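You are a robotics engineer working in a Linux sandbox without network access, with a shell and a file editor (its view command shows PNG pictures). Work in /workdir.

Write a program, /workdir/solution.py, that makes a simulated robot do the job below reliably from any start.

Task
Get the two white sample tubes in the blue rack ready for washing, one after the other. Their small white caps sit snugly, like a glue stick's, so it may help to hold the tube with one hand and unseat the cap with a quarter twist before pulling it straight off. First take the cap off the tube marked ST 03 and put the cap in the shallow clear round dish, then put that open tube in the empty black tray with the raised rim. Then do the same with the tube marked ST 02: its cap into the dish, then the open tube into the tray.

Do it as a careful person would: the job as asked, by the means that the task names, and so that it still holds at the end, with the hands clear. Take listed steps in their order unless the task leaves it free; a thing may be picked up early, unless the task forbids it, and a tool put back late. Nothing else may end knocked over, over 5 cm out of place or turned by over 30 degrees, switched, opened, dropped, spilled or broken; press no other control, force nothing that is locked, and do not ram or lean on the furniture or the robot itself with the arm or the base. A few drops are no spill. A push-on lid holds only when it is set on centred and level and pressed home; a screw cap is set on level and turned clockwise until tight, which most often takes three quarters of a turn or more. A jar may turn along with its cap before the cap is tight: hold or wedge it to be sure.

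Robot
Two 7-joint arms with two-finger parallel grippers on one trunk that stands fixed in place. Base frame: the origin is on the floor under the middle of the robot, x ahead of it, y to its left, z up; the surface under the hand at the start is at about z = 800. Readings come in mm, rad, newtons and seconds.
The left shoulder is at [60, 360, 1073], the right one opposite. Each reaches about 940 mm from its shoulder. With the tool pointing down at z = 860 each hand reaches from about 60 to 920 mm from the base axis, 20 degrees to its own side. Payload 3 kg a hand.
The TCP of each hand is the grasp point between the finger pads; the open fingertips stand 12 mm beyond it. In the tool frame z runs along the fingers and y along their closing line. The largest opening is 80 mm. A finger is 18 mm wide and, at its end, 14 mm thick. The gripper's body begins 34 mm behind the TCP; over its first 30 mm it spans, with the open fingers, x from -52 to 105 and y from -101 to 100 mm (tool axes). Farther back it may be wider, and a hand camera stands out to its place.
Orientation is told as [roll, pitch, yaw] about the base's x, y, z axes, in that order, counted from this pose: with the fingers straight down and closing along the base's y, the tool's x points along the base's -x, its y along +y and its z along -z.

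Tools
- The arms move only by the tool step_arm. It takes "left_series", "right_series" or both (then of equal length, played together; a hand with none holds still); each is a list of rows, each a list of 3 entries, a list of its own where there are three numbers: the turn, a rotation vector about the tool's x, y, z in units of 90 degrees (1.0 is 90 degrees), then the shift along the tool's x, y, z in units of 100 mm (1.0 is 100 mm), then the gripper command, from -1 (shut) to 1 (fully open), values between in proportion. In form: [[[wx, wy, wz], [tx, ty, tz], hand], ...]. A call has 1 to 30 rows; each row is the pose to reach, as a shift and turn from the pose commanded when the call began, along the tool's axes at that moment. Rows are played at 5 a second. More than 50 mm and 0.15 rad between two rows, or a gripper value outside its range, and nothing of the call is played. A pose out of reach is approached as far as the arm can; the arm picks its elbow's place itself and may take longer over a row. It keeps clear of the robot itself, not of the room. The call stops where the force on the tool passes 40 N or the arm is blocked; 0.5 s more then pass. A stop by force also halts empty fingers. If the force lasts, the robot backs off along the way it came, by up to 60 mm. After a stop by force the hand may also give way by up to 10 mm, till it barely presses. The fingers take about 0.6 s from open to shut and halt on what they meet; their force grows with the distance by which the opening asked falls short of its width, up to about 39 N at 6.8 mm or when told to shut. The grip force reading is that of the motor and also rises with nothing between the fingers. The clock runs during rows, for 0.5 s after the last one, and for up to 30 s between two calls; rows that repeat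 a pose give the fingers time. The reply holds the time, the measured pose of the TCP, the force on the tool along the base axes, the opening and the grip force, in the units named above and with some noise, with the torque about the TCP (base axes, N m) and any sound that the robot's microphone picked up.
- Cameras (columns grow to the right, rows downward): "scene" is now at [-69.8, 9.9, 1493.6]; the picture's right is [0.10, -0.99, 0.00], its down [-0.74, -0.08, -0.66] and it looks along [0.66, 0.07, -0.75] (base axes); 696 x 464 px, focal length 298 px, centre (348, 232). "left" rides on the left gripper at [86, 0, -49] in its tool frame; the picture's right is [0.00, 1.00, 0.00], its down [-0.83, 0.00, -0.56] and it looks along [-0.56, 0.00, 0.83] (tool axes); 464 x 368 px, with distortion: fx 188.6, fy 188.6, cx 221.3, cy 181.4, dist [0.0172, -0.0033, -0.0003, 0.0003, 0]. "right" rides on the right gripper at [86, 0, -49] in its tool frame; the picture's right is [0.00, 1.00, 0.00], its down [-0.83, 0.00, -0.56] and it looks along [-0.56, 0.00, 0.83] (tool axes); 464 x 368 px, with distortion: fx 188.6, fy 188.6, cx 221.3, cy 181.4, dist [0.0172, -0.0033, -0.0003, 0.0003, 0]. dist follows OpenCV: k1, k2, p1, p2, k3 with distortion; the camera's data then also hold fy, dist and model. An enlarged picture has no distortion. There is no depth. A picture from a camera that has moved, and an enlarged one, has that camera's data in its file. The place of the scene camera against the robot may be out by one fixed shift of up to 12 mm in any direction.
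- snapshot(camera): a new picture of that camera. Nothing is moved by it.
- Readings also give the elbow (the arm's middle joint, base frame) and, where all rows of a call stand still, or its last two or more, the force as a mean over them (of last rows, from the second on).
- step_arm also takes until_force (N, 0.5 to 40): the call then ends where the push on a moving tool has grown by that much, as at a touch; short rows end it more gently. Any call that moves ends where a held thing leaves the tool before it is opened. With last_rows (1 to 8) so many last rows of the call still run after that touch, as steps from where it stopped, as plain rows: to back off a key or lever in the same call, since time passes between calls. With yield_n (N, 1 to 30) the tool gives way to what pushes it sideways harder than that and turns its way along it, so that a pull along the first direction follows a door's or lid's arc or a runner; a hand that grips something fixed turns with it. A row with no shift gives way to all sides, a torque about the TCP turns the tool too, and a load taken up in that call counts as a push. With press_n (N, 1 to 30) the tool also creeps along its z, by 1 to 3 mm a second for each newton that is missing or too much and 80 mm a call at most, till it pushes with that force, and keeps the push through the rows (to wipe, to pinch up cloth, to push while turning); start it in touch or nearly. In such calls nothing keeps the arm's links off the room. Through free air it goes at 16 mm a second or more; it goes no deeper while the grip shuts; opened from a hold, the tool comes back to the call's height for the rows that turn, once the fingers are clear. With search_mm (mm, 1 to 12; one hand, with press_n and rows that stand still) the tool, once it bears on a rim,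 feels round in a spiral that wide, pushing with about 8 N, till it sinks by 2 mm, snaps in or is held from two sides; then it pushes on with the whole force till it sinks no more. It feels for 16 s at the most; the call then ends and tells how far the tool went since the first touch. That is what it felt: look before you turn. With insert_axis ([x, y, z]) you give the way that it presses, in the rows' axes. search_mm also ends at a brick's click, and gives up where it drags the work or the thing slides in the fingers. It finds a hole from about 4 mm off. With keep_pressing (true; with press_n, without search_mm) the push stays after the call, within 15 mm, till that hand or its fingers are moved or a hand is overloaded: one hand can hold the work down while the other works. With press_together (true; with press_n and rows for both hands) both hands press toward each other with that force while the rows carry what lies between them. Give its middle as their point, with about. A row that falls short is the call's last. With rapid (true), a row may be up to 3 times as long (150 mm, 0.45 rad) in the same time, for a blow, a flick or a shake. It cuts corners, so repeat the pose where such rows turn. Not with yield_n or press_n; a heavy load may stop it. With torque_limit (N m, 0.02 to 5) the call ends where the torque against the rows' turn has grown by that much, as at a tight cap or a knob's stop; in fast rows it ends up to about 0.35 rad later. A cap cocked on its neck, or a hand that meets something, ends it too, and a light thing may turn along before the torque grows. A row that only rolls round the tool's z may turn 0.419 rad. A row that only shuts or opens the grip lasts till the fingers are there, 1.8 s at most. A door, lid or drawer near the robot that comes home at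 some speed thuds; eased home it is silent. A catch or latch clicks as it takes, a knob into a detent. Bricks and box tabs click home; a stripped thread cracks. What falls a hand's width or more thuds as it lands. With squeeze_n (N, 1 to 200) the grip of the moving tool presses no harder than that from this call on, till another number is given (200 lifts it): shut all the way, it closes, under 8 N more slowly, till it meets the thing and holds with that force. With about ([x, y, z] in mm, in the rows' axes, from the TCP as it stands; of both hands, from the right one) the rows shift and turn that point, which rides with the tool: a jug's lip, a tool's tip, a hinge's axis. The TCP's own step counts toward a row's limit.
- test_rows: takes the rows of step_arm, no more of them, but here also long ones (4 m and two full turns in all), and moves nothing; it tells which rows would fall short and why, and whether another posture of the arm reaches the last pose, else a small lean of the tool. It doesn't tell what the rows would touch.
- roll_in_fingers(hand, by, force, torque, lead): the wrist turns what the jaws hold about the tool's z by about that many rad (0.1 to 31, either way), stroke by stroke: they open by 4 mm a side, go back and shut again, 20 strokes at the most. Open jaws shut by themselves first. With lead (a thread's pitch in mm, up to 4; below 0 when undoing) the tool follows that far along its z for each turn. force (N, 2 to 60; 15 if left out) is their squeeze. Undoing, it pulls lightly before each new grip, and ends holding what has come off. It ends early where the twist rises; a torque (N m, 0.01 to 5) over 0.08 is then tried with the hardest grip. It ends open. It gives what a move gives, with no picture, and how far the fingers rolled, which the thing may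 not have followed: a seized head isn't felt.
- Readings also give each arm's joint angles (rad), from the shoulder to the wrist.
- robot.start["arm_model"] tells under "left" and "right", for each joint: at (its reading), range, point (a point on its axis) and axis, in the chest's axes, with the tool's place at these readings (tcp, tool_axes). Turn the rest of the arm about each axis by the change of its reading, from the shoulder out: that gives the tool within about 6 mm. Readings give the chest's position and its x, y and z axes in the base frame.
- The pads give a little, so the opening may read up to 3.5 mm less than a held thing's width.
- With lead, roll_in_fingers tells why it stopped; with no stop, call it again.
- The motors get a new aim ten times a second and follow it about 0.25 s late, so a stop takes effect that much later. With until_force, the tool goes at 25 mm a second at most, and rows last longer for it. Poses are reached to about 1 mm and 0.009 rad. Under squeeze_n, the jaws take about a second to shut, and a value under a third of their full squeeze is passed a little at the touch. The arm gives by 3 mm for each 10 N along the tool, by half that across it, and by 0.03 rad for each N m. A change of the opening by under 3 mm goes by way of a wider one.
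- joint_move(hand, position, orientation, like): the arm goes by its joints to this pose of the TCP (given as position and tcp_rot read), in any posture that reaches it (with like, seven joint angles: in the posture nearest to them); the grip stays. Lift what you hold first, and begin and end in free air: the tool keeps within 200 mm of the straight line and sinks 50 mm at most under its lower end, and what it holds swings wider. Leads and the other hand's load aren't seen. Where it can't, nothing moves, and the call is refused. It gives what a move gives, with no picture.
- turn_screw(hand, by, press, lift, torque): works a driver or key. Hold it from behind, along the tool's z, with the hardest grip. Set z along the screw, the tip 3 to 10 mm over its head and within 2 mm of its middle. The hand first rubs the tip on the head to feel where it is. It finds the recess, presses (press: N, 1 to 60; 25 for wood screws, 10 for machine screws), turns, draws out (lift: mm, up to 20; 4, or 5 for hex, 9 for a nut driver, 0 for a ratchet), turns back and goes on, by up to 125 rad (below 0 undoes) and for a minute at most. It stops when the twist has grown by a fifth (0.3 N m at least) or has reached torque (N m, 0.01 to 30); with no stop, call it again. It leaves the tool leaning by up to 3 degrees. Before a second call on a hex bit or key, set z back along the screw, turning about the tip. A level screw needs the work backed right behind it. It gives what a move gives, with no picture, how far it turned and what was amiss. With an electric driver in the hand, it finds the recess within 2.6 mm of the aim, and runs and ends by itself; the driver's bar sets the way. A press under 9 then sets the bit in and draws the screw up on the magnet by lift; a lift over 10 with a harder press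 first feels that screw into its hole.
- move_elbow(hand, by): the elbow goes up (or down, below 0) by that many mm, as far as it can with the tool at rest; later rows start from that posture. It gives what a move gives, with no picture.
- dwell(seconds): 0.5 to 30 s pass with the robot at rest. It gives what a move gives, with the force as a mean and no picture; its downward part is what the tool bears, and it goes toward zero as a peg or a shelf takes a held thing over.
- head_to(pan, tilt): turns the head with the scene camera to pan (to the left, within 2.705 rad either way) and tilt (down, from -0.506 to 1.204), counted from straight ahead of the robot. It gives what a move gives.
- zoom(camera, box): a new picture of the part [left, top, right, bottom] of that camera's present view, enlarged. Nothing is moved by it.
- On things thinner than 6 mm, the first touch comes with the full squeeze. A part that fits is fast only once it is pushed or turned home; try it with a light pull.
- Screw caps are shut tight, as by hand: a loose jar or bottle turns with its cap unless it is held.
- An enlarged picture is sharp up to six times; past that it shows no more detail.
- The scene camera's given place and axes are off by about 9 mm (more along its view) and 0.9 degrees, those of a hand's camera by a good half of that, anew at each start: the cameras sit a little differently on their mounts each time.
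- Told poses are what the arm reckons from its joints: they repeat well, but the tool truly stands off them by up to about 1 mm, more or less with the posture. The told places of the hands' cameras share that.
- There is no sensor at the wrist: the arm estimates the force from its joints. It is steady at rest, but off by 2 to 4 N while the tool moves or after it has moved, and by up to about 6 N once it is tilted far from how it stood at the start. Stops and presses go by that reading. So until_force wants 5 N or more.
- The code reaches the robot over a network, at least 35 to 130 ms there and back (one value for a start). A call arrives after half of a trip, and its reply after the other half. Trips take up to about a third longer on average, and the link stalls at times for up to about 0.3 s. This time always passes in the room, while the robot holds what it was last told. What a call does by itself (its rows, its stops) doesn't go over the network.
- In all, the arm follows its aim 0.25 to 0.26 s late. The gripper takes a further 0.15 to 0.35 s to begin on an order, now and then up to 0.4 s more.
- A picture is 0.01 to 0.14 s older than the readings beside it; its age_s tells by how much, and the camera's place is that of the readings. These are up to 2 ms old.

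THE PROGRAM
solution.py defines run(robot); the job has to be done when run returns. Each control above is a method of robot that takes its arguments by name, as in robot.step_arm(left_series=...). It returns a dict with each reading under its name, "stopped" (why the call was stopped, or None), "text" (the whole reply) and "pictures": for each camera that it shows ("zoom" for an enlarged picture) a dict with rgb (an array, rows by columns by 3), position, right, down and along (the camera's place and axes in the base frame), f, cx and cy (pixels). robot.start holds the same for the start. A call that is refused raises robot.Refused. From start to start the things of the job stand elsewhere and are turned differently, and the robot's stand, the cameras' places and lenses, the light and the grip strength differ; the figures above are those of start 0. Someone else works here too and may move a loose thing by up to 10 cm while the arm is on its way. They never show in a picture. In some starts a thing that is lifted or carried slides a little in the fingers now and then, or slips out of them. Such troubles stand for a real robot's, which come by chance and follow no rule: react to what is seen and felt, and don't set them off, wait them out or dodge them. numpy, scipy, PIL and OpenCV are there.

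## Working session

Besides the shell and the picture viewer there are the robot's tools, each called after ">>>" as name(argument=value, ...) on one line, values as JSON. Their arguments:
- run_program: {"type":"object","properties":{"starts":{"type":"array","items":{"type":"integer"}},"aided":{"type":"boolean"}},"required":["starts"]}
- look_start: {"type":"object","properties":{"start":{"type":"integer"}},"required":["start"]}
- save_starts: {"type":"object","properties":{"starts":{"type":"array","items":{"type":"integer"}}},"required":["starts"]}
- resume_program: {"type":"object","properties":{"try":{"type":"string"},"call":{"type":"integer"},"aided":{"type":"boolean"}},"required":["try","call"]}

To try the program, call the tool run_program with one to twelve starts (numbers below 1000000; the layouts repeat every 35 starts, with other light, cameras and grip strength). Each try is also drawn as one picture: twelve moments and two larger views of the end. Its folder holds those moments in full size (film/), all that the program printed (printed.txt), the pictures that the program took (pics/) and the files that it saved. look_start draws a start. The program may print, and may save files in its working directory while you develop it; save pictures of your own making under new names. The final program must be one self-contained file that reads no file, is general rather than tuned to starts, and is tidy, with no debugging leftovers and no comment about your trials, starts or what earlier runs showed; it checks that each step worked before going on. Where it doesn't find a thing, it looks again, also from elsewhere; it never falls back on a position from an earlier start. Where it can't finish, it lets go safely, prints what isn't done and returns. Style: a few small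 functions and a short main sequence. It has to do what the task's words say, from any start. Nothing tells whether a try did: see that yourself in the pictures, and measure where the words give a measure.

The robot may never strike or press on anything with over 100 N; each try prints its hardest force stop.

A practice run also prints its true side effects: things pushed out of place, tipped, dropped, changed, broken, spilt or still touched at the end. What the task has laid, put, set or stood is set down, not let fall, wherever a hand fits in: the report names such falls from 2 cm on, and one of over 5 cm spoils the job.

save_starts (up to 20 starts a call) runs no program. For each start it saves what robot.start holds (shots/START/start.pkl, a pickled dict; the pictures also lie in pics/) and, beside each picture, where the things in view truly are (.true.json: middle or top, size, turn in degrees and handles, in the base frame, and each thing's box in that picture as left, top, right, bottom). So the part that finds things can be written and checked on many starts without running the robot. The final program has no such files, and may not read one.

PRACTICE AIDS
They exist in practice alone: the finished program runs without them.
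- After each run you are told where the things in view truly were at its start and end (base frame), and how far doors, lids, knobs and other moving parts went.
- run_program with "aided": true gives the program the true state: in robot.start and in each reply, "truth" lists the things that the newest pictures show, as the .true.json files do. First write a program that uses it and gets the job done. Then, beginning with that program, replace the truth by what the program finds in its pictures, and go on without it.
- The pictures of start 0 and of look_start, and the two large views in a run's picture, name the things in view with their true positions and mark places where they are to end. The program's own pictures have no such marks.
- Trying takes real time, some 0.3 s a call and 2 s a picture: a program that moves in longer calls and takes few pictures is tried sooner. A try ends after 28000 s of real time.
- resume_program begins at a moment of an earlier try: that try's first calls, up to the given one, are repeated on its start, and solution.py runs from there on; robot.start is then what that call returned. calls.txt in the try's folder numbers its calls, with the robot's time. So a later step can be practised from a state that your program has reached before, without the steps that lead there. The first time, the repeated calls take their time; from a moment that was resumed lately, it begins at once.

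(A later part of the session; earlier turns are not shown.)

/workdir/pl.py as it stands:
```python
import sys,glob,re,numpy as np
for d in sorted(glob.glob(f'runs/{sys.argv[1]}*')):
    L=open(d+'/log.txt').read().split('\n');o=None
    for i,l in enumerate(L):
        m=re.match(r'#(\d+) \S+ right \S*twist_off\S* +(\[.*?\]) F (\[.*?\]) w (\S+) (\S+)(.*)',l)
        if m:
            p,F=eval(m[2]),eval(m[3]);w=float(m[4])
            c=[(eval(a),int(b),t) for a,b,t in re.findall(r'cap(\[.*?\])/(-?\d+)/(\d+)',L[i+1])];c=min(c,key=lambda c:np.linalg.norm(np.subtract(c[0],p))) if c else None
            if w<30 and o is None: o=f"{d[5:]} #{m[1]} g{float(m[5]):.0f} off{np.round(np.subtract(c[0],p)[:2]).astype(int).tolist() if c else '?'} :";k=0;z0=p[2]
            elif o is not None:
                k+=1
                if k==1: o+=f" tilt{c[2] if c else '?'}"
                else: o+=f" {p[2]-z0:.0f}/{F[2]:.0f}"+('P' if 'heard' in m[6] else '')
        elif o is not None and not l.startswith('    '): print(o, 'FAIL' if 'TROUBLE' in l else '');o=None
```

```bash
cd /workdir; python sm.py 028 | cut -c1-170; python pl.py 028 | awk '{printf "%s %s%s %s n%d; ", $3,$4,$5,$7,NF-7}'
```

```text
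== 028_start53 g 30.8  tubes [-33, 1]z817 [26, 2]z817 caps r16z812t0 r11z812t0 moved rack3 dish1 tray0  
      #54 TROUBLE refused joint_move it found no way there; nothing moved [587.75, 29.0, 1060.0]
== 028_start57 g 39.1  tubes [-31, 0]z817 [35, -1]z817 caps r10z812t0 r20z812t0 moved rack4 dish1 tray0  
== 028_start58 g 34.5  tubes [-27, 2]z817 [34, 3]z817 caps r12z812t0 r15z812t0 moved rack4 dish0 tray0  
== 028_start59 g 44.4  tubes [36, 3]z817 [-36, 4]z817 caps r16z812t0 r12z812t0 moved rack5 dish0 tray0  
== 028_start70 g 41.9  tubes [-33, -1]z817 [34, -1]z817 caps r9z812t0 r17z812t0 moved rack4 dish1 tray0  
== 028_start71 g 38.5  tubes [-17, -47]z829 [345, 377]z903 caps r213z995t0 r10z812t0 moved rack2 dish0 tray2  Stopped: the left hand met something on its way down. Not do
      #127 134.5 left put_tube/lay_tube/lower  [454.6, 416.5, 836.8] F [-0.7, 0.2, -1.8] w 17.3 37.7 q[-0.1,0.1,-0.0,2.8,0.1,0.3,-0.6] STOP stopped in row 4 (left hand): 
      #127 TROUBLE the left hand met something on its way down
      #137 150.4 left put_tube/lay_tube/lower  [460.2, 413.3, 834.3] F [0.0, 1.4, 0.8] w 17.0 37.6 q[-0.1,0.1,-0.0,2.7,0.1,0.3,-0.6] STOP stopped in row 5 (left hand): th
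      #137 TROUBLE the left hand met something on its way down
      #147 166.2 left put_tube/lay_tube/lower  [455.0, 415.8, 834.6] F [0.2, -0.7, -0.8] w 17.0 38.3 q[-0.1,0.1,-0.0,2.8,0.1,0.3,-0.6] STOP stopped in row 5 (left hand): 
      #147 TROUBLE the left hand met something on its way down
      #157 182.0 left put_tube/lay_tube/lower  [457.4, 415.2, 834.6] F [-0.7, 0.1, 0.8] w 17.0 38.2 q[-0.1,0.1,-0.0,2.7,0.1,0.3,-0.6] STOP stopped in row 5 (left hand): t
      #157 TROUBLE the left hand met something on its way down
      #167 197.9 left put_tube/lay_tube/lower  [458.1, 415.4, 834.4] F [-0.3, -0.9, 0.9] w 17.0 38.0 q[-0.1,0.1,0.0,2.7,0.1,0.3,-0.6] STOP stopped in row 5 (left hand): t
      #167 TROUBLE the left hand met something on its way down
      #171 217.7 left finish/lower  [470.0, 400.1, 834.0] F [-0.6, -0.3, 0.5] w 17.0 37.9 q[-0.1,0.1,-0.0,2.7,0.0,0.3,-1.6] STOP stopped in row 6 (left hand): the force o
== 028_start72 g 20.5  tubes [35, 0]z817 [-41, 0]z817 caps r16z812t0 r15z812t0 moved rack6 dish2 tray0  
== 028_start73 g 29.1  tubes [27, 2]z817 [-38, 2]z817 caps r16z812t0 r10z812t0 moved rack4 dish1 tray0  
== 028_start74 g 41.5  tubes [-39, -2]z817 [34, 1]z817 caps r14z812t0 r15z812t0 moved rack4 dish0 tray0  
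      #208 234.5 left put_tube/lay_tube/lower  [425.0, 312.6, 835.1] F [-0.4, 0.1, 2.7] w 16.8 40.9 q[0.2,0.0,-0.0,2.8,0.2,0.3,-1.5] STOP stopped in row 7 (left hand): th
      #208 TROUBLE the left hand met something on its way down
      #220 250.3 left put_tube/lay_tube/lower  [423.7, 317.5, 832.2] F [-1.0, 2.1, 0.9] w 16.8 40.7 q[0.2,0.0,-0.0,2.8,0.2,0.3,-1.5] STOP stopped in row 7 (left hand): th
== 028_start75 g 22.5  tubes [-38, 0]z817 [39, -1]z817 caps r13z813t0 r15z813t0 moved rack13 dish1 tray0  
      #160 172.9 right uncap/twist_off  [688.3, -151.4, 1016.6] F [1.5, -2.3, -9.2] w 23.5 22.3  STOP stopped in row 3 (right hand): the force on the tool passed its limi
      #160 TROUBLE stopped in row 3 (right hand): the force on the tool passed its limit at 40 N (the readings are from after the stop); the commanded pose is no
== 028_start76 g 24.9  tubes [31, -1]z817 [-27, -2]z817 caps r11z813t0 r16z813t0 moved rack2 dish2 tray0  
== 028_start77 g 20.9  tubes [-32, -1]z817 [39, 2]z817 caps r17z812t0 r12z812t0 moved rack7 dish0 tray0  
g32 off[1,1] tilt2 n7; g31 off[1,1] tilt1 n8; g39 off[3,1] tilt3 n8; g39 off[2,1] tilt2 n5; g34 off[1,1] tilt3 n7; g34 off[1,1] tilt3 n8; g44 off[1,1] tilt3 n7; g44 off[1,1] tilt2 n4; g42 off[2,2] tilt2 n6; g42 off[1,2] tilt2 n5; g38 off[0,1] tilt2 n7; g21 off[1,1] tilt3 n10; g21 off[1,1] tilt2 n9; g29 off[2,0] tilt2 n5; g28 off[4,1] tilt2 n6; g41 off[1,1] tilt2 n6; g41 off[1,0] tilt1 n4; g22 off[1,1] tilt3 n10; g22 off[1,2] tilt2 n4; g22 off[2,1] tilt2 n8; g25 off[2,2] tilt3 n7; g24 off[1,2] tilt2 n6; g21 off[2,1] tilt2 n9; g21 off[2,0] tilt2 n9; 
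```

```bash
cd /workdir && cat main.py
```

```text
"""Uncap the sample tubes ST 03 and ST 02: each cap goes into the dish, each open tube into the tray.

Things are found by projecting simple models of them into the pictures and searching for the best
match. Lengths are in mm and angles in rad, in the base frame unless said otherwise.
"""
from functools import partial

import cv2
import numpy as np
from scipy import ndimage
from scipy.spatial.transform import Rotation

UP = np.array([0.0, 0.0, 1.0])
FINGERS_DOWN = np.diag([-1.0, 1.0, -1.0])
BENCH = 800.0
RACK, TRAY, TRAY_FLOOR = (270, 84, 8), (230, 160, 25), (224, 150)
SOCKET_PITCH = 66
DISH_RADIUS, DISH_RIM = 43.3, BENCH + 14
STANDING, LYING = BENCH + 103, BENCH + 17  # height of a tube's middle
CARRY = BENCH + 260  # height at which the hands travel
CAP_RADIUS, TUBE_RADIUS, TUBE_HALF = 11, 9.6, 95
NECK = (67.7, 82)  # the dark band's ends, above the tube's middle
CAP_CONTRAST = 0.25
LEFT_SHOULDER = (60, 360)
LEFT_HOME, RIGHT_HOME = np.array([470, 400, BENCH + 380]), np.array([480, -400, BENCH + 420])
LAST_FIGURES = {  # the pen stroke of each label's last figure
    "ST 03": [(3, 8), (7, 3), (14, 2), (21, 4), (22, 13), (11, 19), (23, 24), (23, 34), (14, 38), (6, 36), (2, 31)],
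    "ST 02": [(3, 9), (7, 3), (14, 2), (21, 4), (23, 11), (19, 19), (6, 30), (2, 38), (25, 38)],
}


class Trouble(Exception):
    """A step did not work out."""


# ---------------------------------------------------------------- geometry

def grid(*axes):
    return np.stack(np.meshgrid(*axes, indexing="ij"), -1).astype(float)


def points(*axes):
    return grid(*axes).reshape(-1, len(axes))


def unit(vectors):
    return vectors / np.linalg.norm(vectors, axis=-1, keepdims=True)


def heading(angles):
    return np.stack([np.cos(angles), np.sin(angles), np.zeros_like(angles)], -1)


def at(places, height):
    """The points at this height over places that begin with x and y."""
    return np.asarray(places)[..., :2] @ np.eye(2, 3) + height * UP


def distance(one, other):
    return np.linalg.norm(one[:2] - other[:2])


def within(places, pose, size):
    """Whether places lie in the rectangle of this length and width at a pose (x, y, heading)."""
    return (abs((places - pose) @ turn("z", pose[2]))[..., :2] < np.divide(size, 2)).all(-1)


def turn(axis, angle):
    return Rotation.from_euler(axis, angle).as_matrix()


def down(yaw):
    """Tool axes with the fingers pointing down."""
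    return turn("z", yaw) @ FINGERS_DOWN


def ahead(dip):
    """Tool axes with the fingers pointing ahead and the camera on top."""
    return turn("y", np.pi / 2 + dip) @ turn("z", np.pi)


def search(score, middle, reach, step, enough):
    """Coarse-to-fine search. Gives the best parameters and by how much their score exceeds enough."""
    reach, step = np.array(reach, float), np.array(step, float)
    bounds = middle - reach, middle + reach
    for _ in range(5):
        trials = np.clip(middle + points(*[np.arange(-r, r + s / 2, s) for r, s in zip(reach, step)]), *bounds)
        scores = np.concatenate([score(part, step[0]) for part in np.array_split(trials, len(trials) // 2000 + 1)])
        middle, reach, step = trials[scores.argmax()], np.minimum(reach, 2 * step), step / 2
    return middle, scores.max() - enough


# ---------------------------------------------------------------- pictures

def pixels(pic, spots):
    ray = spots - pic["position"]
    depth = np.maximum(ray @ pic["along"], 1.0)
    x, y = ray @ pic["right"] / depth, ray @ pic["down"] / depth
    k1, k2 = pic.get("dist", (0, 0))[:2]
    r2 = np.minimum(x * x + y * y, 4)
    scale = pic["f"] * (1 + k1 * r2 + k2 * r2 * r2)
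    return x * scale + pic["cx"], y * scale + pic["cy"]


def layered(pic):
    """The picture with log-scale layers in which light, white, black or blue things stand out."""
    log = np.log(cv2.GaussianBlur(np.float32(pic["rgb"]), (0, 0), 0.6) + 8)
    blue = log[..., 2] - log[..., 0]
    return dict(pic, light=log.mean(2), white=log.min(2) - 1.5 * np.ptp(log, axis=2),
                black=-2 * abs(blue - 0.2) - log[..., 0], blue=blue)


def photo(robot, camera, middle=None, reach=None):
    """A new picture: the whole view, or enlarged to what lies within reach of a middle."""
    pic = robot.snapshot(camera=camera)["pictures"][camera]
    if middle is not None:
        corners = np.transpose(pixels(pic, middle + points(*[(-r, r) for r in reach])))
        low, high = np.maximum(corners.min(0), 0), np.minimum(corners.max(0), pic["rgb"].shape[1::-1])
        if (high - low).min() > 20:
            pic = robot.zoom(camera=camera, box=[int(v) for v in (*low, *high)])["pictures"]["zoom"]
    return layered(pic)


def sample(pic, layer, spots):
    """A layer's values where these points in space appear; NaN where they are out of sight."""
    u, v = pixels(pic, spots)
    return ndimage.map_coordinates(pic[layer], [v - 0.5, u - 0.5], order=1, cval=np.nan)


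def contrast(pic, layer, edge, toward):
    """From -1 to 1: how clearly the layer steps up across these edge points, in this direction."""
    step = sample(pic, layer, edge + toward) - sample(pic, layer, edge - toward)
    return np.nan_to_num(np.tanh(1.2 * step)).mean(-1)


# ---------------------------------------------------------------- models of the things

def pad_score(pic, arm, shifts, slack):
    """How well the black finger pads match if the camera sits this far off, along the tool's axes."""
    scores = []
    for side in (-1, 1):
        for x, y, z, out in (([8.75], [2, 4, 6, 8], [8.6], [0.6, 0, 0.8]), ([-8.75], [2, 4, 6], [-6], [-0.4, 0, -0.9]),
                             ([-8.75], [0.2], [-4, -2, 5, 7], [0, -side, 0]), ([8.75], [9.2], [-3, 1, 5], [0, side, 0])):
            edge = points(x, side * (arm.width / 2 + np.array(y)), z) - shifts[:, None]
            scores.append(contrast(pic, "light", arm.place(edge), arm.axes @ out * max(slack, 0.7)))
    return np.mean(scores, 0)


def outline_score(layer, size, pic, poses, slack):
    """How well a box that stands out in this layer is outlined at these poses (x, y, heading)."""
    scores, steps = [], np.linspace(-0.45, 0.45, 7)[:, None]
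    for side in range(4):
        out = heading(poses[:, 2] + side * np.pi / 2)[:, None]
        edge = at(poses, BENCH)[:, None] + size[side % 2] / 2 * out + size[1 - side % 2] * steps * np.cross(UP, out)
        facing_away = ((pic["position"] - edge) * out).sum(-1, keepdims=True) < 0
        scores.append(contrast(pic, layer, edge + size[2] * UP * facing_away, -(2 + 0.6 * slack) * out))
    return np.mean(scores, 0)


def dish_score(pic, middles, slack):
    """The clear dish shows only by its rim, a thin dark ring on an otherwise plain ground."""
    gap, spokes, rings = 2 + slack, heading(np.arange(32) * np.pi / 16), []
    for radius in (DISH_RADIUS, DISH_RADIUS + 10):
        inner, rim, outer = [sample(pic, "light", middles[:, None] + (radius + r) * spokes) for r in (-gap, 0, gap)]
        rings.append(np.nan_to_num(np.clip((np.minimum(inner, outer) - rim) / 0.12, 0, 1)).mean(1))
    return rings[0] - rings[1]


def cap_score(pic, middles, slack):
    """A cap is a white spot of its own size, whichever way it lies."""
    spokes = heading(np.arange(16) * np.pi / 8) @ [pic["right"], pic["down"], pic["along"]]
    spokes = unit(np.cross(spokes, (middles - pic["position"])[:, None]))
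    core, inside, outside = [sample(pic, "white", middles[:, None] + r * spokes) for r in (4, 8.5, 15 + slack)]
    return np.nan_to_num(np.percentile(np.c_[core, inside], 8, 1) - np.percentile(outside, 70, 1))


def tube_frames(pic, middles, axes):
    """For each tube its axes: from foot to mouth, across the view, and toward the camera."""
    axes = np.broadcast_to(axes, middles.shape)
    across = unit(np.cross(axes, pic["position"] - middles))
    return np.stack([axes, across, np.cross(across, axes)], 1)


def neck_score(pic, middles, axes, slack):
    """Matches the dark neck between a tube's white body and its white mouth or cap."""
    frames, scores = tube_frames(pic, middles, axes), []
    for height, white_side in zip(NECK, (-1, 1)):
        edge = middles[:, None] + [[height, -5, 7], [height, 0, 8.5], [height, 5, 7]] @ frames
        scores += [contrast(pic, "light", edge, white_side * gap * frames[:, :1]) for gap in (max(slack, 1), 7)]
    return np.mean(scores, 0)


def tube_score(pic, middles, axes, slack):
    """Matches the neck and the two sides of the white body."""
    frames, scores = tube_frames(pic, middles, axes), [neck_score(pic, middles, axes, slack)]
    for side in (-1, 1):
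        edge = middles[:, None] + points(np.arange(0, 65, 8), [TUBE_RADIUS * side], [0]) @ frames
        scores.append(contrast(pic, "white", edge, -side * max(slack, 0.5) * frames[:, 1:2]))
    return np.mean(scores, 0)


def is_capped(pic, tube):
    """Whether a standing tube's top has the outline of a cap rather than that of the narrower mouth."""
    across, scores = unit(np.cross(UP, pic["position"] - tube)), []
    for radius, top in ((10.5, 100), (8, 95.5)):
        sides = [contrast(pic, "white", tube + side * radius * across + points([0], [0], [88, 91, 94]), -side * across)
                 for side in (-1, 1)]
        scores.append(sum(sides) + 2 * contrast(pic, "white", tube + top * UP + np.outer([-4, 0, 4], across), -2 * UP))
    return scores[0] > scores[1]


def read_mark(pic, tube):
    """The mark whose last figure is most like that on this standing tube's label."""
    angle, height = grid(np.arange(-1.2, 1.2, 0.25 / TUBE_RADIUS), np.arange(37, 53, 0.25)).transpose(2, 0, 1)
    x, y, _ = pic["position"] - tube
    surface = tube + TUBE_RADIUS * heading(np.arctan2(y, x) + angle) + height[..., None] * UP
    label = np.nan_to_num(sample(pic, "light", surface))
    ink, match = np.float32(np.percentile(label, 90, axis=1, keepdims=True) - label), {}
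    for mark, stroke in LAST_FIGURES.items():
        figure = cv2.polylines(np.zeros((46, 33), np.float32), [np.int32(stroke) + 3], False, 1.0, 4)
        match[mark] = cv2.matchTemplate(ink, figure, cv2.TM_CCOEFF_NORMED).max()
    return max(match, key=match.get)


# Each fit gives the best place within reach, and a margin that is above zero if the thing is seen there.

def fit_rack(pic, near, reach):
    return search(partial(outline_score, "blue", RACK, pic), at(near, 0), (reach, reach, 1.8), (12, 12, 0.15), 0.26)


def fit_tray(pic, near, reach):
    return search(partial(outline_score, "black", TRAY, pic), at(near, 0), (reach, reach, 1.8), (10, 10, 0.12), 0.36)


def fit_dish(pic, near, reach):
    return search(partial(dish_score, pic), at(near, DISH_RIM), (reach, reach, 0), (2.5, 2.5, 1), 0.38)


def fit_cap(pic, near, reach):
    return search(partial(cap_score, pic), at(near, BENCH + 11), (reach, reach, 0), (2, 2, 1), CAP_CONTRAST)


def fit_standing(pics, near, reach):
    def score(middles, slack):
        return np.mean([tube_score(pic, middles, UP, slack) for pic in pics], 0)
    return search(score, at(near, STANDING), (reach, reach, 4), (4, 4, 4), 0.36)


def fit_lying(pic, near, reach, others):
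    """Fits a lying tube (x, y, heading of its mouth) that is none of the others."""
    def score(poses, slack):
        scores = tube_score(pic, at(poses, LYING), heading(poses[:, 2]) - 0.06 * UP, slack + 1.5)
        for other in others:
            scores -= within(poses, other, (160, 36)) & (abs(np.sin(poses[:, 2] - other[2])) < 0.3)
        return scores
    return search(score, at(near, 0), (reach, reach, 3.3), (4, 4, 0.08), 0.55)


def fit_held(pic, arm):
    """Fits the middle of the tube in the fingers, along the tool's axes."""
    def score(middles, slack):
        return neck_score(pic, arm.place(middles), arm.axes[:, 0], slack)
    return search(score, np.array([-30, 0, 1.5]), (44, 0, 0), (2, 1, 1), 0.65)


def caps_in(pic, dish):
    spots = dish + points(np.arange(-33, 34, 1.5), np.arange(-33, 34, 1.5), [0])
    spots = spots[np.linalg.norm(spots - dish, axis=1) < DISH_RADIUS - 8]
    scores, caps = cap_score(pic, spots, 0), []
    while scores.max() > CAP_CONTRAST:
        caps.append(spots[scores.argmax()])
        scores[np.linalg.norm(spots - caps[-1], axis=1) < 17] = 0
    return caps


def new_white_spots(before, now):
    """The three places on the bench that have turned white most clearly between two scene pictures."""
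    spots = grid(np.arange(300, 900, 4), np.arange(-650, 600, 4), [BENCH + 12])[:, :, 0]
    old, new = [np.nan_to_num(sample(pic, "white", spots)) for pic in (before, now)]
    gain = ndimage.uniform_filter(new - np.maximum(ndimage.maximum_filter(old, 3), np.median(old)), 3)
    for _ in range(3):
        best = spots[np.unravel_index(gain.argmax(), gain.shape)]
        gain[np.linalg.norm(spots - best, axis=2) < 50] = -np.inf
        yield best


def plan_release(dish, caps, tubes):
    """The spot in the dish and the hand's axes that keep clear of the rim, the other cap and the tubes."""
    plans = points(np.arange(-20, 21, 2), np.arange(-20, 21, 2), np.linspace(-1.6, 1.6, 33))
    spots, tool_x = dish + at(plans, 0), -heading(plans[:, 2])

    def offset(thing):
        return ((thing - spots) * tool_x).sum(1), ((thing - spots) * np.cross(UP, tool_x)).sum(1)

    def clearance(thing, middle, half_x, half_y):
        x, y = offset(thing)
        return np.hypot(np.maximum(abs(x - middle) - half_x, 0), np.maximum(abs(y) - half_y, 0)) - CAP_RADIUS

    x, y = offset(dish)
    fingers = [DISH_RADIUS - 3 - np.hypot(abs(x) + 9, abs(y) + 30)]
    fingers += [clearance(cap, -2, 12, 30) for cap in caps or [dish - 14 * tool_x]]
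    body = [np.full(len(plans), 35.0)]
    body += [clearance(tube, *part) for tube in tubes for part in ((0, 45, 102), (55, 55, 25))]
    best = (3 * np.min(fingers, 0) + np.min(body, 0) - 10 * abs(plans[:, 2])).argmax()
    return spots[best], down(plans[best, 2])


# ---------------------------------------------------------------- arms

class Arm:
    def __init__(self, robot, name):
        self.robot, self.name, self.grip, self.camera_shift = robot, name, 1.0, np.zeros(3)
        self.note(robot.start)

    def note(self, reply):
        self.position = np.array(reply[self.name + "_position"])
        self.axes = turn("xyz", reply[self.name + "_tcp_rot"]) @ FINGERS_DOWN
        self.width, self.force = reply[self.name + "_grip_width"], np.array(reply[self.name + "_force"])
        return reply

    @property
    def holding(self):
        return self.grip == -1 and self.width > 10

    def place(self, spots):
        return self.position + spots @ self.axes.T

    def play(self, shift, spin, count, **options):
        """Shifts and turns the tool evenly over so many rows; only a guarded call may stop early."""
        shift, spin = shift @ self.axes / 100, spin @ self.axes / (np.pi / 2)
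        rows = [[(spin * i / count).tolist(), (shift * i / count).tolist(), self.grip] for i in range(1, count + 1)]
        reply = self.note(self.robot.step_arm(**{self.name + "_series": rows}, **options))
< truncated lines 334-387 >
...not come too early."""
        if not self.move(goal + 30 * UP, axes, step=15, until_force=10):
            self.move(goal, axes, step=3, until_force=6)
        if self.position[2] > goal[2] + shortfall:
            raise Trouble(f"the {self.name} hand met something on its way down")


# ---------------------------------------------------------------- the job

class Job:
    def __init__(self, robot):
        self.robot, self.left, self.right = robot, Arm(robot, "left"), Arm(robot, "right")
        self.places = {}  # where the rack, the dish and the tray were last seen
        self.seats = {}  # each tube's place in the rack's own axes
        self.standing = {}  # where the tubes that have not been taken out were last seen
        self.bench_before = None  # scene picture from before a thing is taken up
        self.caps_done = 0
        self.laid = []  # where the tubes in the tray were last seen
        self.free_side = None  # points to the half of the tray that is still empty

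    def stage(self):
        """Where the left hand changes between pointing down and pointing at the rack."""
        return at(self.places["rack"], CARRY) + [-170, 60, 0]

    def leave_rack(self):
        left, stage = self.left, self.stage()
        left.move(np.r_[stage[0] + 45, left.position[1], left.position[2] + 15], step=25)
        left.move(stage, ahead(0.5))

    def park_left(self):
        if np.linalg.norm(self.left.position - LEFT_HOME) > 20:
            if self.left.axes[2, 2] > -0.3:
                self.leave_rack()
            self.left.rise()
            self.left.jump(LEFT_HOME, down(-1.5), [-0.1, -0.3, 0, 2.1, 0, 1.3, -1.6])

    def park(self):
        if np.linalg.norm(self.right.position - RIGHT_HOME) > 20:
            self.right.rise()
            self.right.move(RIGHT_HOME, down(0))
        self.park_left()

    def overview(self, pan=0.0):
        self.park()
        self.robot.head_to(pan=pan, tilt=0.85)
        return photo(self.robot, "scene")

    def survey(self, name, fit, enlarge=False):
        """Finds a thing with the scene camera, looking ahead first and then to either side."""
        for pan, ys in ((0.0, (-420, -140, 140, 420)), (-0.6, (-650, -400)), (0.6, (400, 650))):
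            pic = self.overview(pan)
            fits = [fit(photo(self.robot, "scene", tile, (190, 190, 0)) if enlarge else pic, tile, 140)
                    for tile in points((440, 720), ys, [BENCH])]
            place, margin = max(fits, key=lambda found: found[1])
            if margin > 0:
                self.places[name] = place
                return place
        raise Trouble(f"the {name} is not found")

    def prepare(self):
        self.left.calibrate()
        self.right.calibrate()
        self.survey("dish", fit_dish, enlarge=True)

    def face_rack(self):
        """Brings the left hand before the rack. Gives the rack's middle and axes."""
        rack = self.survey("rack", fit_rack)
        self.left.jump(self.stage(), ahead(0.5), [0.9, 0.1, -0.1, 2.3, -1.7, 0.8, -0.9])
        self.left.fingers(50)
        rack, margin = fit_rack(self.left.look(), rack, 60)
        if margin < 0:
            raise Trouble("the rack is not where it was seen")
        return at(rack, STANDING), turn("z", rack[2] % np.pi)

    def views_of(self, middle, half_width, back, sides):
        views = []
        for side in sides:
            self.left.move(at(middle, BENCH + 120) + [-back, side, 0], ahead(0), step=30)
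            views.append(self.left.look(at(middle, BENCH + 140), (20, half_width, 70)))
        return views

    def inspect(self, near):
        """Looks closely for a standing tube. Gives its middle, or None if there is none, and the last view."""
        views = self.views_of(near, 30, 85, (65, -20))
        tube, margin = fit_standing(views, near, 20)
        return tube if min(margin, fit_standing(views[-1:], tube, 0)[1]) > 0 else None, views[-1]

    def read_labels(self):
        rack, axes = self.face_rack()
        views = self.views_of(rack, 135, 125, (70, -70))
        first, _ = fit_standing(views, rack, 130)
        fits = [fit_standing(views, first + n * SOCKET_PITCH * axes[:, 0], 12) for n in range(-3, 4)]
        looks = [self.inspect(tube) for tube, margin in fits[::-1] if margin > 0]
        self.standing = {read_mark(view, tube): tube for tube, view in looks if tube is not None}
        self.seats = {mark: (tube - rack) @ axes for mark, tube in self.standing.items()}
        if len(self.seats) < len(LAST_FIGURES):
            raise Trouble("the two labels are not found")

    def find_tube(self, mark):
        """Brings the left hand before a tube's seat. Only a tube that has been taken out may be missing there."""
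        rack, axes = self.face_rack()
        tube, view = self.inspect(rack + axes @ self.seats[mark])
        if tube is not None:
            self.standing[mark] = tube
        elif mark in self.standing:
            raise Trouble("the tube is not where it was seen")
        return tube, view

    def grip_tube(self, tube, height, dip):
        self.left.move(at(tube, height) - [3.5, 0, 0], ahead(dip), step=12)
        self.left.fingers(0)
        if not 14 < self.left.width < 24:
            self.left.fingers(50)
            raise Trouble("the fingers did not close on the tube")

    def twist_off(self, tube):
        """Grips the cap aslant, which gives the pads a purchase on it, twists it and pulls it straight up."""
        right, aslant = self.right, down(0.3) @ turn("x", 0.21)
        right.fingers(50)
        right.move(at(tube, BENCH + 330) - [0, 50, 0], down(0.3))
        right.move(at(tube, BENCH + 250), aslant)
        right.move(at(tube, BENCH + 188), aslant, step=12)
        right.fingers(0)
        right.play(0 * UP, 1.67 * UP, 16)
        for pull in [20] + [3] * 16:
            right.play(pull * UP, 0 * UP, min(pull, 10))
            if right.force[2] > -8:
                return right.rise()
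        raise Trouble("the cap does not come off")

    def uncap(self, mark):
        self.bench_before = self.bench_before or self.overview()
        tube, view = self.find_tube(mark)
        if is_capped(view, tube):
            self.grip_tube(tube, BENCH + 92, 0.04)
            try:
                self.twist_off(tube)
                if not self.right.holding:
                    raise Trouble("the cap is not in the fingers")
            except Trouble:
                self.right.fingers(50)
                raise
            finally:
                self.left.fingers(50)

    def pick_up_cap(self):
        right = self.right
        for spot in new_white_spots(self.bench_before, self.overview()):
            _, axes = plan_release(spot, [], self.standing.values())
            right.move(at(spot, CARRY), axes)
            cap, margin = fit_cap(right.look(spot, (80, 80, 0)), spot, 40)
            if margin > 0:
                right.fingers(40)
                right.move(at(cap, CARRY), axes)
                right.lower(at(cap, BENCH + 15), axes, 15)
                right.fingers(0)
                right.rise()
                if right.holding:
                    return
        raise Trouble("the cap fell and could not be picked up")

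    def over_dish(self):
        """Brings the right hand low over a free spot in the dish, following the dish if it has moved."""
        right, dish = self.right, self.places["dish"]
        for _ in range(4):
            right.rise()
            right.move(at(dish, CARRY), plan_release(dish, [], self.standing.values())[1])
            pic = right.look(dish, (170, 170, 0))
            dish, margin = fit_dish(pic, dish, 130)
            if margin < 0:
                dish = self.survey("dish", fit_dish, enlarge=True)
                continue
            self.places["dish"] = dish
            spot, axes = plan_release(dish, caps_in(pic, dish)[:self.caps_done], self.standing.values())
            right.move(at(spot, CARRY), axes)
            right.move(at(spot, BENCH + 100), axes, step=25)
            close, margin = fit_dish(right.look(), dish, 12)
            if margin > 0 and distance(close, dish) < 10:
                return spot + close - dish, axes
        raise Trouble("the dish is not where it was seen")

    def release_cap(self):
        """Opens the fingers, and stays low in the dish for as long as the light cap clings to a pad."""
        right = self.right
        held = right.edges_between_fingers()[6:-6, 16:-16]
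        right.fingers(31)
        right.rise(right.position[2] + 6)
        for _ in range(20):
            if cv2.matchTemplate(right.edges_between_fingers(), held, cv2.TM_CCOEFF_NORMED).max() < 0.55:
                break
            self.robot.dwell(seconds=5)
        right.move(right.position + 25 * UP, step=5)
        right.rise()

    def put_cap(self):
        right = self.right
        self.park_left()
        if not right.holding:
            self.pick_up_cap()
        spot, axes = self.over_dish()
        right.lower(at(spot, BENCH + 18), axes, 5)
        self.release_cap()
        pic = right.look(spot, (170, 170, 0))
        dish, margin = fit_dish(pic, spot, 130)
        if margin < 0 or len(caps_in(pic, dish)) <= self.caps_done:
            raise Trouble("the cap is not seen in the dish")
        self.caps_done, self.bench_before = self.caps_done + 1, None

    def swing_over(self, pose, period):
        """Brings the left hand over a pose (x, y, heading); its yaw is that heading, give or take the period."""
        bearing = np.arctan2(pose[1] - LEFT_SHOULDER[1], pose[0] - LEFT_SHOULDER[0])
        yaw = bearing - 3.3 + (pose[2] - bearing + 3.3) % period
        posture = [-bearing, -0.1, 0, 2.2, 0, 1, yaw - bearing]
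        self.left.jump(at(pose, CARRY) - 25 * heading(yaw), down(yaw), posture)
        return yaw

    def pick_up_tube(self):
        left = self.left
        for spot in new_white_spots(self.bench_before, self.overview()):
            self.swing_over(at(spot, -1.5), np.pi)
            tube, margin = fit_lying(left.look(), spot, 90, self.laid)
            if margin > 0:
                yaw = self.swing_over(tube + np.pi * UP, 2 * np.pi)
                tube, _ = fit_lying(left.look(), tube, 16, self.laid)
                grip = at(tube, LYING) + 10 * heading(tube[2])
                left.fingers(40)
                left.move(at(grip, CARRY))
                left.lower(grip, down(yaw) @ turn("y", -0.06), 30)
                left.fingers(0)
                left.rise()
                if left.holding:
                    return
        raise Trouble("the tube fell and could not be picked up")

    def take_tube(self, mark):
        left = self.left
        self.bench_before = self.bench_before or self.overview()
        tube, _ = self.find_tube(mark)
        if tube is None:
            return self.pick_up_tube()
        self.grip_tube(tube, STANDING + 10, 0)
        del self.standing[mark]
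        left.move(at(left.position, CARRY), step=15)
        self.leave_rack()

    def look_past_tube(self):
        """A picture from the left hand in which the held tube is blanked out of the black layer."""
        pic = self.left.look()
        outline = self.left.place(np.array([[-100, -15, 0], [-100, 15, 0], [110, 12, 0], [110, -12, 0]]))
        cv2.fillConvexPoly(pic["black"], np.int32(np.transpose(pixels(pic, outline))), np.nan)
        return pic

    def over_tray(self, tray):
        """Centres the left hand low over the tray, from where the held tube hides little of its outline."""
        yaw = self.swing_over(tray, np.pi)
        for _ in range(3):
            self.left.move(at(tray, BENCH + 120) - 25 * heading(yaw), down(yaw), step=25)
            pic, aim = self.look_past_tube(), tray
            tray, margin = fit_tray(pic, aim, 120)
            if margin < 0 or distance(tray, aim) > 45:
                break
            yaw += (tray[2] - yaw + np.pi / 2) % np.pi - np.pi / 2
            if distance(tray, aim) < 15:
                return tray, yaw, pic
        raise Trouble("the tray is not where it was seen")

    def lay_tube(self, tray):
        """Lays the held tube lengthwise in a free half of the tray. Gives the tray's pose and that half's middle."""
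        left = self.left
        tray, yaw, pic = self.over_tray(tray)
        axes, across = down(yaw) @ turn("y", -0.05), heading(yaw + np.pi / 2)
        side = tray - self.places["rack"] if self.free_side is None else self.free_side
        lane = across * np.copysign(33, across @ side)
        middle, margin = fit_held(pic, left)
        if margin < 0:  # the neck is hidden once it has slid between the pads
            middle[0] = -NECK[0]
        goal = at(tray, LYING - 2) + lane - axes @ middle
        left.move(goal + 70 * UP, axes)
        if not left.holding:
            raise Trouble("the tube slipped out of the fingers")
        left.lower(goal, axes, 17)
        left.fingers(32)
        left.rise()
        return tray, lane

    def put_tube(self, mark):
        tray = self.survey("tray", fit_tray)
        if not self.left.holding:
            self.take_tube(mark)
        tray, lane = self.lay_tube(tray)
        pic = self.left.look()
        tray, tray_margin = fit_tray(pic, tray, 120)
        tube, margin = fit_lying(pic, tray + lane, 90, [tray - lane for _ in self.laid])
        ends = tube + np.outer([-TUBE_HALF, TUBE_HALF], heading(tube[2]))
        if min(margin, tray_margin) < 0 or not within(ends, tray, TRAY_FLOOR).all():
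            raise Trouble("the tube is not seen lying in the tray")
        self.laid, self.free_side, self.bench_before = self.laid + [tube], tray - tube, None

    def finish(self):
        """Sets down whatever is still held and takes both hands clear."""
        self.park()
        for arm in (self.right, self.left):
            if arm.holding:
                arm.lower(at(arm.position, BENCH + 15), arm.axes, np.inf)
                arm.fingers(40)
        self.park()

    def attempt(self, step, *args):
        """Runs a step, which looks afresh each time, until it works. Gives the last trouble if it never does."""
        for _ in range(5):
            try:
                return step(*args)
            except (Trouble, self.robot.Refused) as trouble:
                last = str(trouble)
        return last


def run(robot):
    job = Job(robot)
    steps = [("get ready", job.prepare), ("read the labels", job.read_labels)]
    for mark in ("ST 03", "ST 02"):
        steps += [(f"take the cap off {mark}", partial(job.uncap, mark)),
                  (f"put the cap of {mark} in the dish", job.put_cap),
                  (f"put {mark} in the tray", partial(job.put_tube, mark))]
    for index, (_, step) in enumerate(steps):
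        trouble = job.attempt(step)
        if trouble:
            print(f"Stopped: {trouble}. Not done:", "; ".join(name for name, _ in steps[index:]))
            break
    if job.attempt(job.finish):
        print("Not done: take the hands clear")
```

```bash
cd /workdir && cat dev.py ed.py sm.py lg.py sh.py; ls runs | tail -15
```

```text
# ================= development wrapper
import pickle as _pk, sys as _sys, traceback as _tb
_log=open('log.txt','w');_SH=[];_last={};_truth={}
def _p(*a): print(*a,file=_log,flush=True)
def _where():
    f=_sys._getframe(2);n=[]
    while f:
        if f.f_globals is globals() and not f.f_code.co_name.startswith(('_','<')) and f.f_code.co_name not in('run','attempt','photo','look','play','move'): n.append(f.f_code.co_name)
        f=f.f_back
    return n[:3][::-1]
def _where2(): return _where()
def _short(r):
    return ' '.join(f"{t['name'].split()[-1]}{[int(v) for v in t['centre']]}/{int(t['yaw'])}/{t['tilt']}".replace(' ','') for t in r.get('truth',[]) if t['name'] in('sample tube','tube cap','petri dish','black tube tray','blue tube rack') and 'centre' in t and 'tilt' in t)
class _Proxy:
    def __init__(s,r): s._r=r;_last.update(r.start)
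    def __getattr__(s,n):
        a=getattr(s._r,n)
        if n in('start','Refused'): return a
        def _call(**k):
            try: r=a(**k)
            except s._r.Refused as e: _p('TROUBLE refused',n,e,k.get('position'));raise
            w=_where();_last['n']=_last.get('n',0)+1
            if n in('snapshot','zoom'):
                c=k['camera'];h=c if c!='scene' else 'left'
                if n=='zoom': _SH.pop()
                _SH.append(dict(tag=w[-1] if w else '',path=w,cam=c,pic=list(r['pictures'].values())[0],truth=r.get('truth',[]),pos=np.array(_last[h+'_position']),axes=turn('xyz',_last[h+'_tcp_rot'])@FINGERS_DOWN,width=_last[h+'_grip_width'],shift=_truth.get(c)))
                if n=='snapshot': _p('#%d'%_last['n'],'PIC',len(_SH)-1,c,'/'.join(w),_short(r))
            else:
                _last.update(r);h='left' if 'left_series' in k or k.get('hand')=='left' else 'right'
                extra=[f'{q}:{v}'[:160] for q,v in r.items() if not q.startswith(('left_','right_','chest','head','stopped','stops so','left joints','right joints')) and q not in('t','text','truth','pictures')]
                _p('#%d'%_last['n'],r['t'],h,'/'.join(w),n if n!='step_arm' else '',r[h+'_position'],'F',r[h+'_force'],'w',r[h+'_grip_width'],r[h+'_finger_force'],'q'+str(np.round(r[h+'_joint angles'],1).tolist()).replace(' ','') if h=='left' else '','STOP '+r['stopped'][:110] if r['stopped'] else '',*extra)
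                if r.get('truth'): _p('      ',_short(r))
            return r
        return _call
def _wrap(name):
    f=globals()[name]
    def _g(*a,**k):
        r=f(*a,**k)
        if not(name.startswith('fit_') and r[1]<-.08 and 'survey' in _where2()): _p('   FIT',name,*[np.round(np.float64(v),2).tolist() for v in (r if isinstance(r,tuple) else (r,))],*[v for v in a if isinstance(v,str)])
        return r
    globals()[name]=_g
for _n in [n for n in list(globals()) if n.startswith('fit_') or n in('caps_in','is_capped')]: _wrap(_n)
_cal=Arm.calibrate
def _cal2(s,*a): _cal(s,*a);_truth[s.name]=s.camera_shift;_p('   CAL',s.name,s.camera_shift)
Arm.calibrate=_cal2
def _tinit(s,*a): Exception.__init__(s,*a);_p('TROUBLE',*a)
Trouble.__init__=_tinit
_run=run
def run(robot):
    try: _run(_Proxy(robot));_p('END')
    except Exception: _p('CRASH',_tb.format_exc())
    finally: _pk.dump(_SH,open('shots.pkl','wb'))
s=open('main.py').read()
def rep(a,b):
    global s
    assert s.count(a)>=1,a
    s=s.replace(a,b)
def between(a,b,new):
    global s
    i=s.index(a);j=s.index(b,i);s=s[:i]+new+s[j:]
def save(): open('main.py','w').write(s)
import sys,glob,re,pickle,numpy as np
for d in sorted(glob.glob(f'runs/{sys.argv[1]}*'),key=lambda d:int(d.split('start')[1])):
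    L=open(d+'/log.txt').read().split('\n');last='';notes=[];T={};g=0
    for i,l in enumerate(L):
        if l.startswith('#'): last=l.split()[0]
        cur={}
        for n,c,y,t in re.findall(r'(tube|cap|dish|tray|rack)(\[.*?\])/(-?\d+)/(\d+)',l): cur.setdefault(n,[]).append((np.array(eval(c)),int(y),int(t)))
        for n,v in cur.items():
            if n in('dish','tray','rack') and n in T and np.linalg.norm(T[n][0][0]-v[0][0])>12: notes.append(f'{last} MOVED {n} {T[n][0][0]} -> {v[0][0]}')
            if len(v)==(2 if n in('tube','cap') else 1): T[n]=v;T.setdefault(n+'0',v)
        if 'grip_tube/fingers' in l: g=l.split(' w ')[1].split()[1]
        if l.startswith('TROUBLE'): notes.append(last+' '+l[:150])
        elif l.startswith('CRASH'): notes+=L[-8:]
        elif 'heard' in l and 'pop' not in l: notes.append(l[:200])
        elif 'STOP' in l and not('lay_tube/lower' in l and 817<eval(re.search(r'\[.*?\]',l)[0])[2]<826): notes.append(l[:200])
    n=sum(' dwell ' in l for l in L);o=''
    if all(k in T for k in('tray','dish','cap','tube','rack')):
        c,y,_=T['tray'][0];a=np.radians(y);R=np.array([[np.cos(a),np.sin(a)],[-np.sin(a),np.cos(a)]])
        o=' tubes '+' '.join(f"{np.round(R@(t[0]-c)[:2]).astype(int).tolist()}z{t[0][2]}" for t in T['tube'])+' caps '+' '.join(f"r{np.linalg.norm((t[0]-T['dish'][0][0])[:2]):.0f}z{t[0][2]}t{t[2]}" for t in T['cap'])+' moved '+' '.join(f"{k}{np.linalg.norm(T[k][0][0]-T[k+'0'][0][0]):.0f}" for k in('rack','dish','tray'))
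    print('==',d[5:],'g',g,o,f'dwells {n}' if n else '',open(d+'/printed.txt').read().strip()[:120])
    for x in notes: print('     ',x)
import sys,re
L=open(f'runs/{sys.argv[1]}/log.txt').read().split('\n');a,b=int(sys.argv[2]),int(sys.argv[3]);keep=sys.argv[4:];n=0;out=''
def tr(l): return ' '.join(sorted(w for w in l.split() if re.match(r'(%s)\['%'|'.join(keep),w))) if keep else ''
for l in L:
    if l.startswith('#'): n=int(l.split()[0][1:])
    if a<=n<=b:
        if l.startswith('       '): out+=' | '+tr(l)
        elif ' PIC ' in l: out+='\n'+' '.join(l.split()[:5])+' | '+tr(l)
        else: out+='\n'+re.sub(r'\S+/(\S+/\S+)',r'\1',l).replace(', ',',')[:190]
print(out)
import pickle,sys,cv2
from mont import mont
S=pickle.load(open(f'runs/{sys.argv[1]}/shots.pkl','rb'))
tags=sys.argv[4:]
ims=[]
for i,s in enumerate(S):
    if s['tag'] in tags or str(i) in tags:
        im=s['pic']['rgb'][...,::-1].copy();cv2.putText(im,f"{i} {s['tag']}",(4,16),0,.6,(0,255,0),2);ims.append(im)
mont(ims,'v/a.png',int(sys.argv[2]),float(sys.argv[3]))
027_start51
027_start53
027_start54
028_start53
028_start57
028_start58
028_start59
028_start70
028_start71
028_start72
028_start73
028_start74
028_start75
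028_start76
028_start77
```

```bash
cd /workdir && sed -n 325,392p main.py
```

```text
    def place(self, spots):
        return self.position + spots @ self.axes.T

    def play(self, shift, spin, count, **options):
        """Shifts and turns the tool evenly over so many rows; only a guarded call may stop early."""
        shift, spin = shift @ self.axes / 100, spin @ self.axes / (np.pi / 2)
        rows = [[(spin * i / count).tolist(), (shift * i / count).tolist(), self.grip] for i in range(1, count + 1)]
        reply = self.note(self.robot.step_arm(**{self.name + "_series": rows}, **options))
        if reply["stopped"] and "until_force" not in options:
            raise Trouble(reply["stopped"])
        return reply

    def move(self, position, axes=None, step=40, **options):
        """Goes straight to a pose. Tells whether a guarded move ended at a touch."""
        axes = self.axes if axes is None else axes
        for _ in range(2):
            shift, spin = position - self.position, Rotation.from_matrix(axes @ self.axes.T).as_rotvec()
            count = int(max(np.linalg.norm(shift) / step, np.linalg.norm(spin) / 0.12)) + 1
            touched = bool(self.play(shift, spin, min(count, 30), **options)["stopped"])
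            if touched or np.linalg.norm(position - self.position) < 12:
                return touched
        raise Trouble(f"the {self.name} hand does not reach its place")

    def jump(self, position, axes, posture):
        """Goes to a pose by the joints, ending near this posture; goes straight if the arm finds no such way."""
        angles = Rotation.from_matrix(axes @ FINGERS_DOWN).as_euler("xyz")
        try:
            reply = self.robot.joint_move(hand=self.name, position=[float(v) for v in position],
                                          orientation=angles.tolist(), like=[float(v) for v in posture])
        except self.robot.Refused:
            return self.move(position, axes)
        if self.note(reply)["stopped"]:
            raise Trouble(reply["stopped"])

    def fingers(self, opening):
        self.grip = opening / 40 - 1
        self.play(0 * UP, 0 * UP, 2)

    def rise(self, height=CARRY):
        if height > self.position[2] + 3:
            self.move(at(self.position, height))

    def look(self, middle=None, reach=None):
        pic = photo(self.robot, self.name, middle, reach)
        return dict(pic, position=pic["position"] + self.axes @ self.camera_shift)

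    def calibrate(self):
        """Finds where the hand's camera truly sits from where it sees the finger pads."""
        pic = photo(self.robot, self.name, self.position, (30, 65, 25))
        self.camera_shift, margin = search(partial(pad_score, pic, self), np.zeros(3), (14, 14, 14), (2, 2, 2), 0.5)
        if margin < 0:
            self.move(self.position - [40, 0, 0])
            raise Trouble(f"the {self.name} camera does not see its fingers")

    def edges_between_fingers(self):
        """The edges seen where the top of a held cap would be."""
        spots = self.place(grid(np.arange(-23, 7, 0.5), np.arange(-21, 21, 0.5), [-13])[:, :, 0])
        patch = np.nan_to_num(sample(self.look(self.position, (25, 25, 25)), "light", spots))
        return np.dstack(np.gradient(cv2.GaussianBlur(patch, (0, 0), 1.5)))

    def lower(self, goal, axes, shortfall):
        """Goes gently down to the goal or to a touch, which must not come too early."""
        if not self.move(goal + 30 * UP, axes, step=15, until_force=10):
            self.move(goal, axes, step=3, until_force=6)
        if self.position[2] > goal[2] + shortfall:
            raise Trouble(f"the {self.name} hand met something on its way down")
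```

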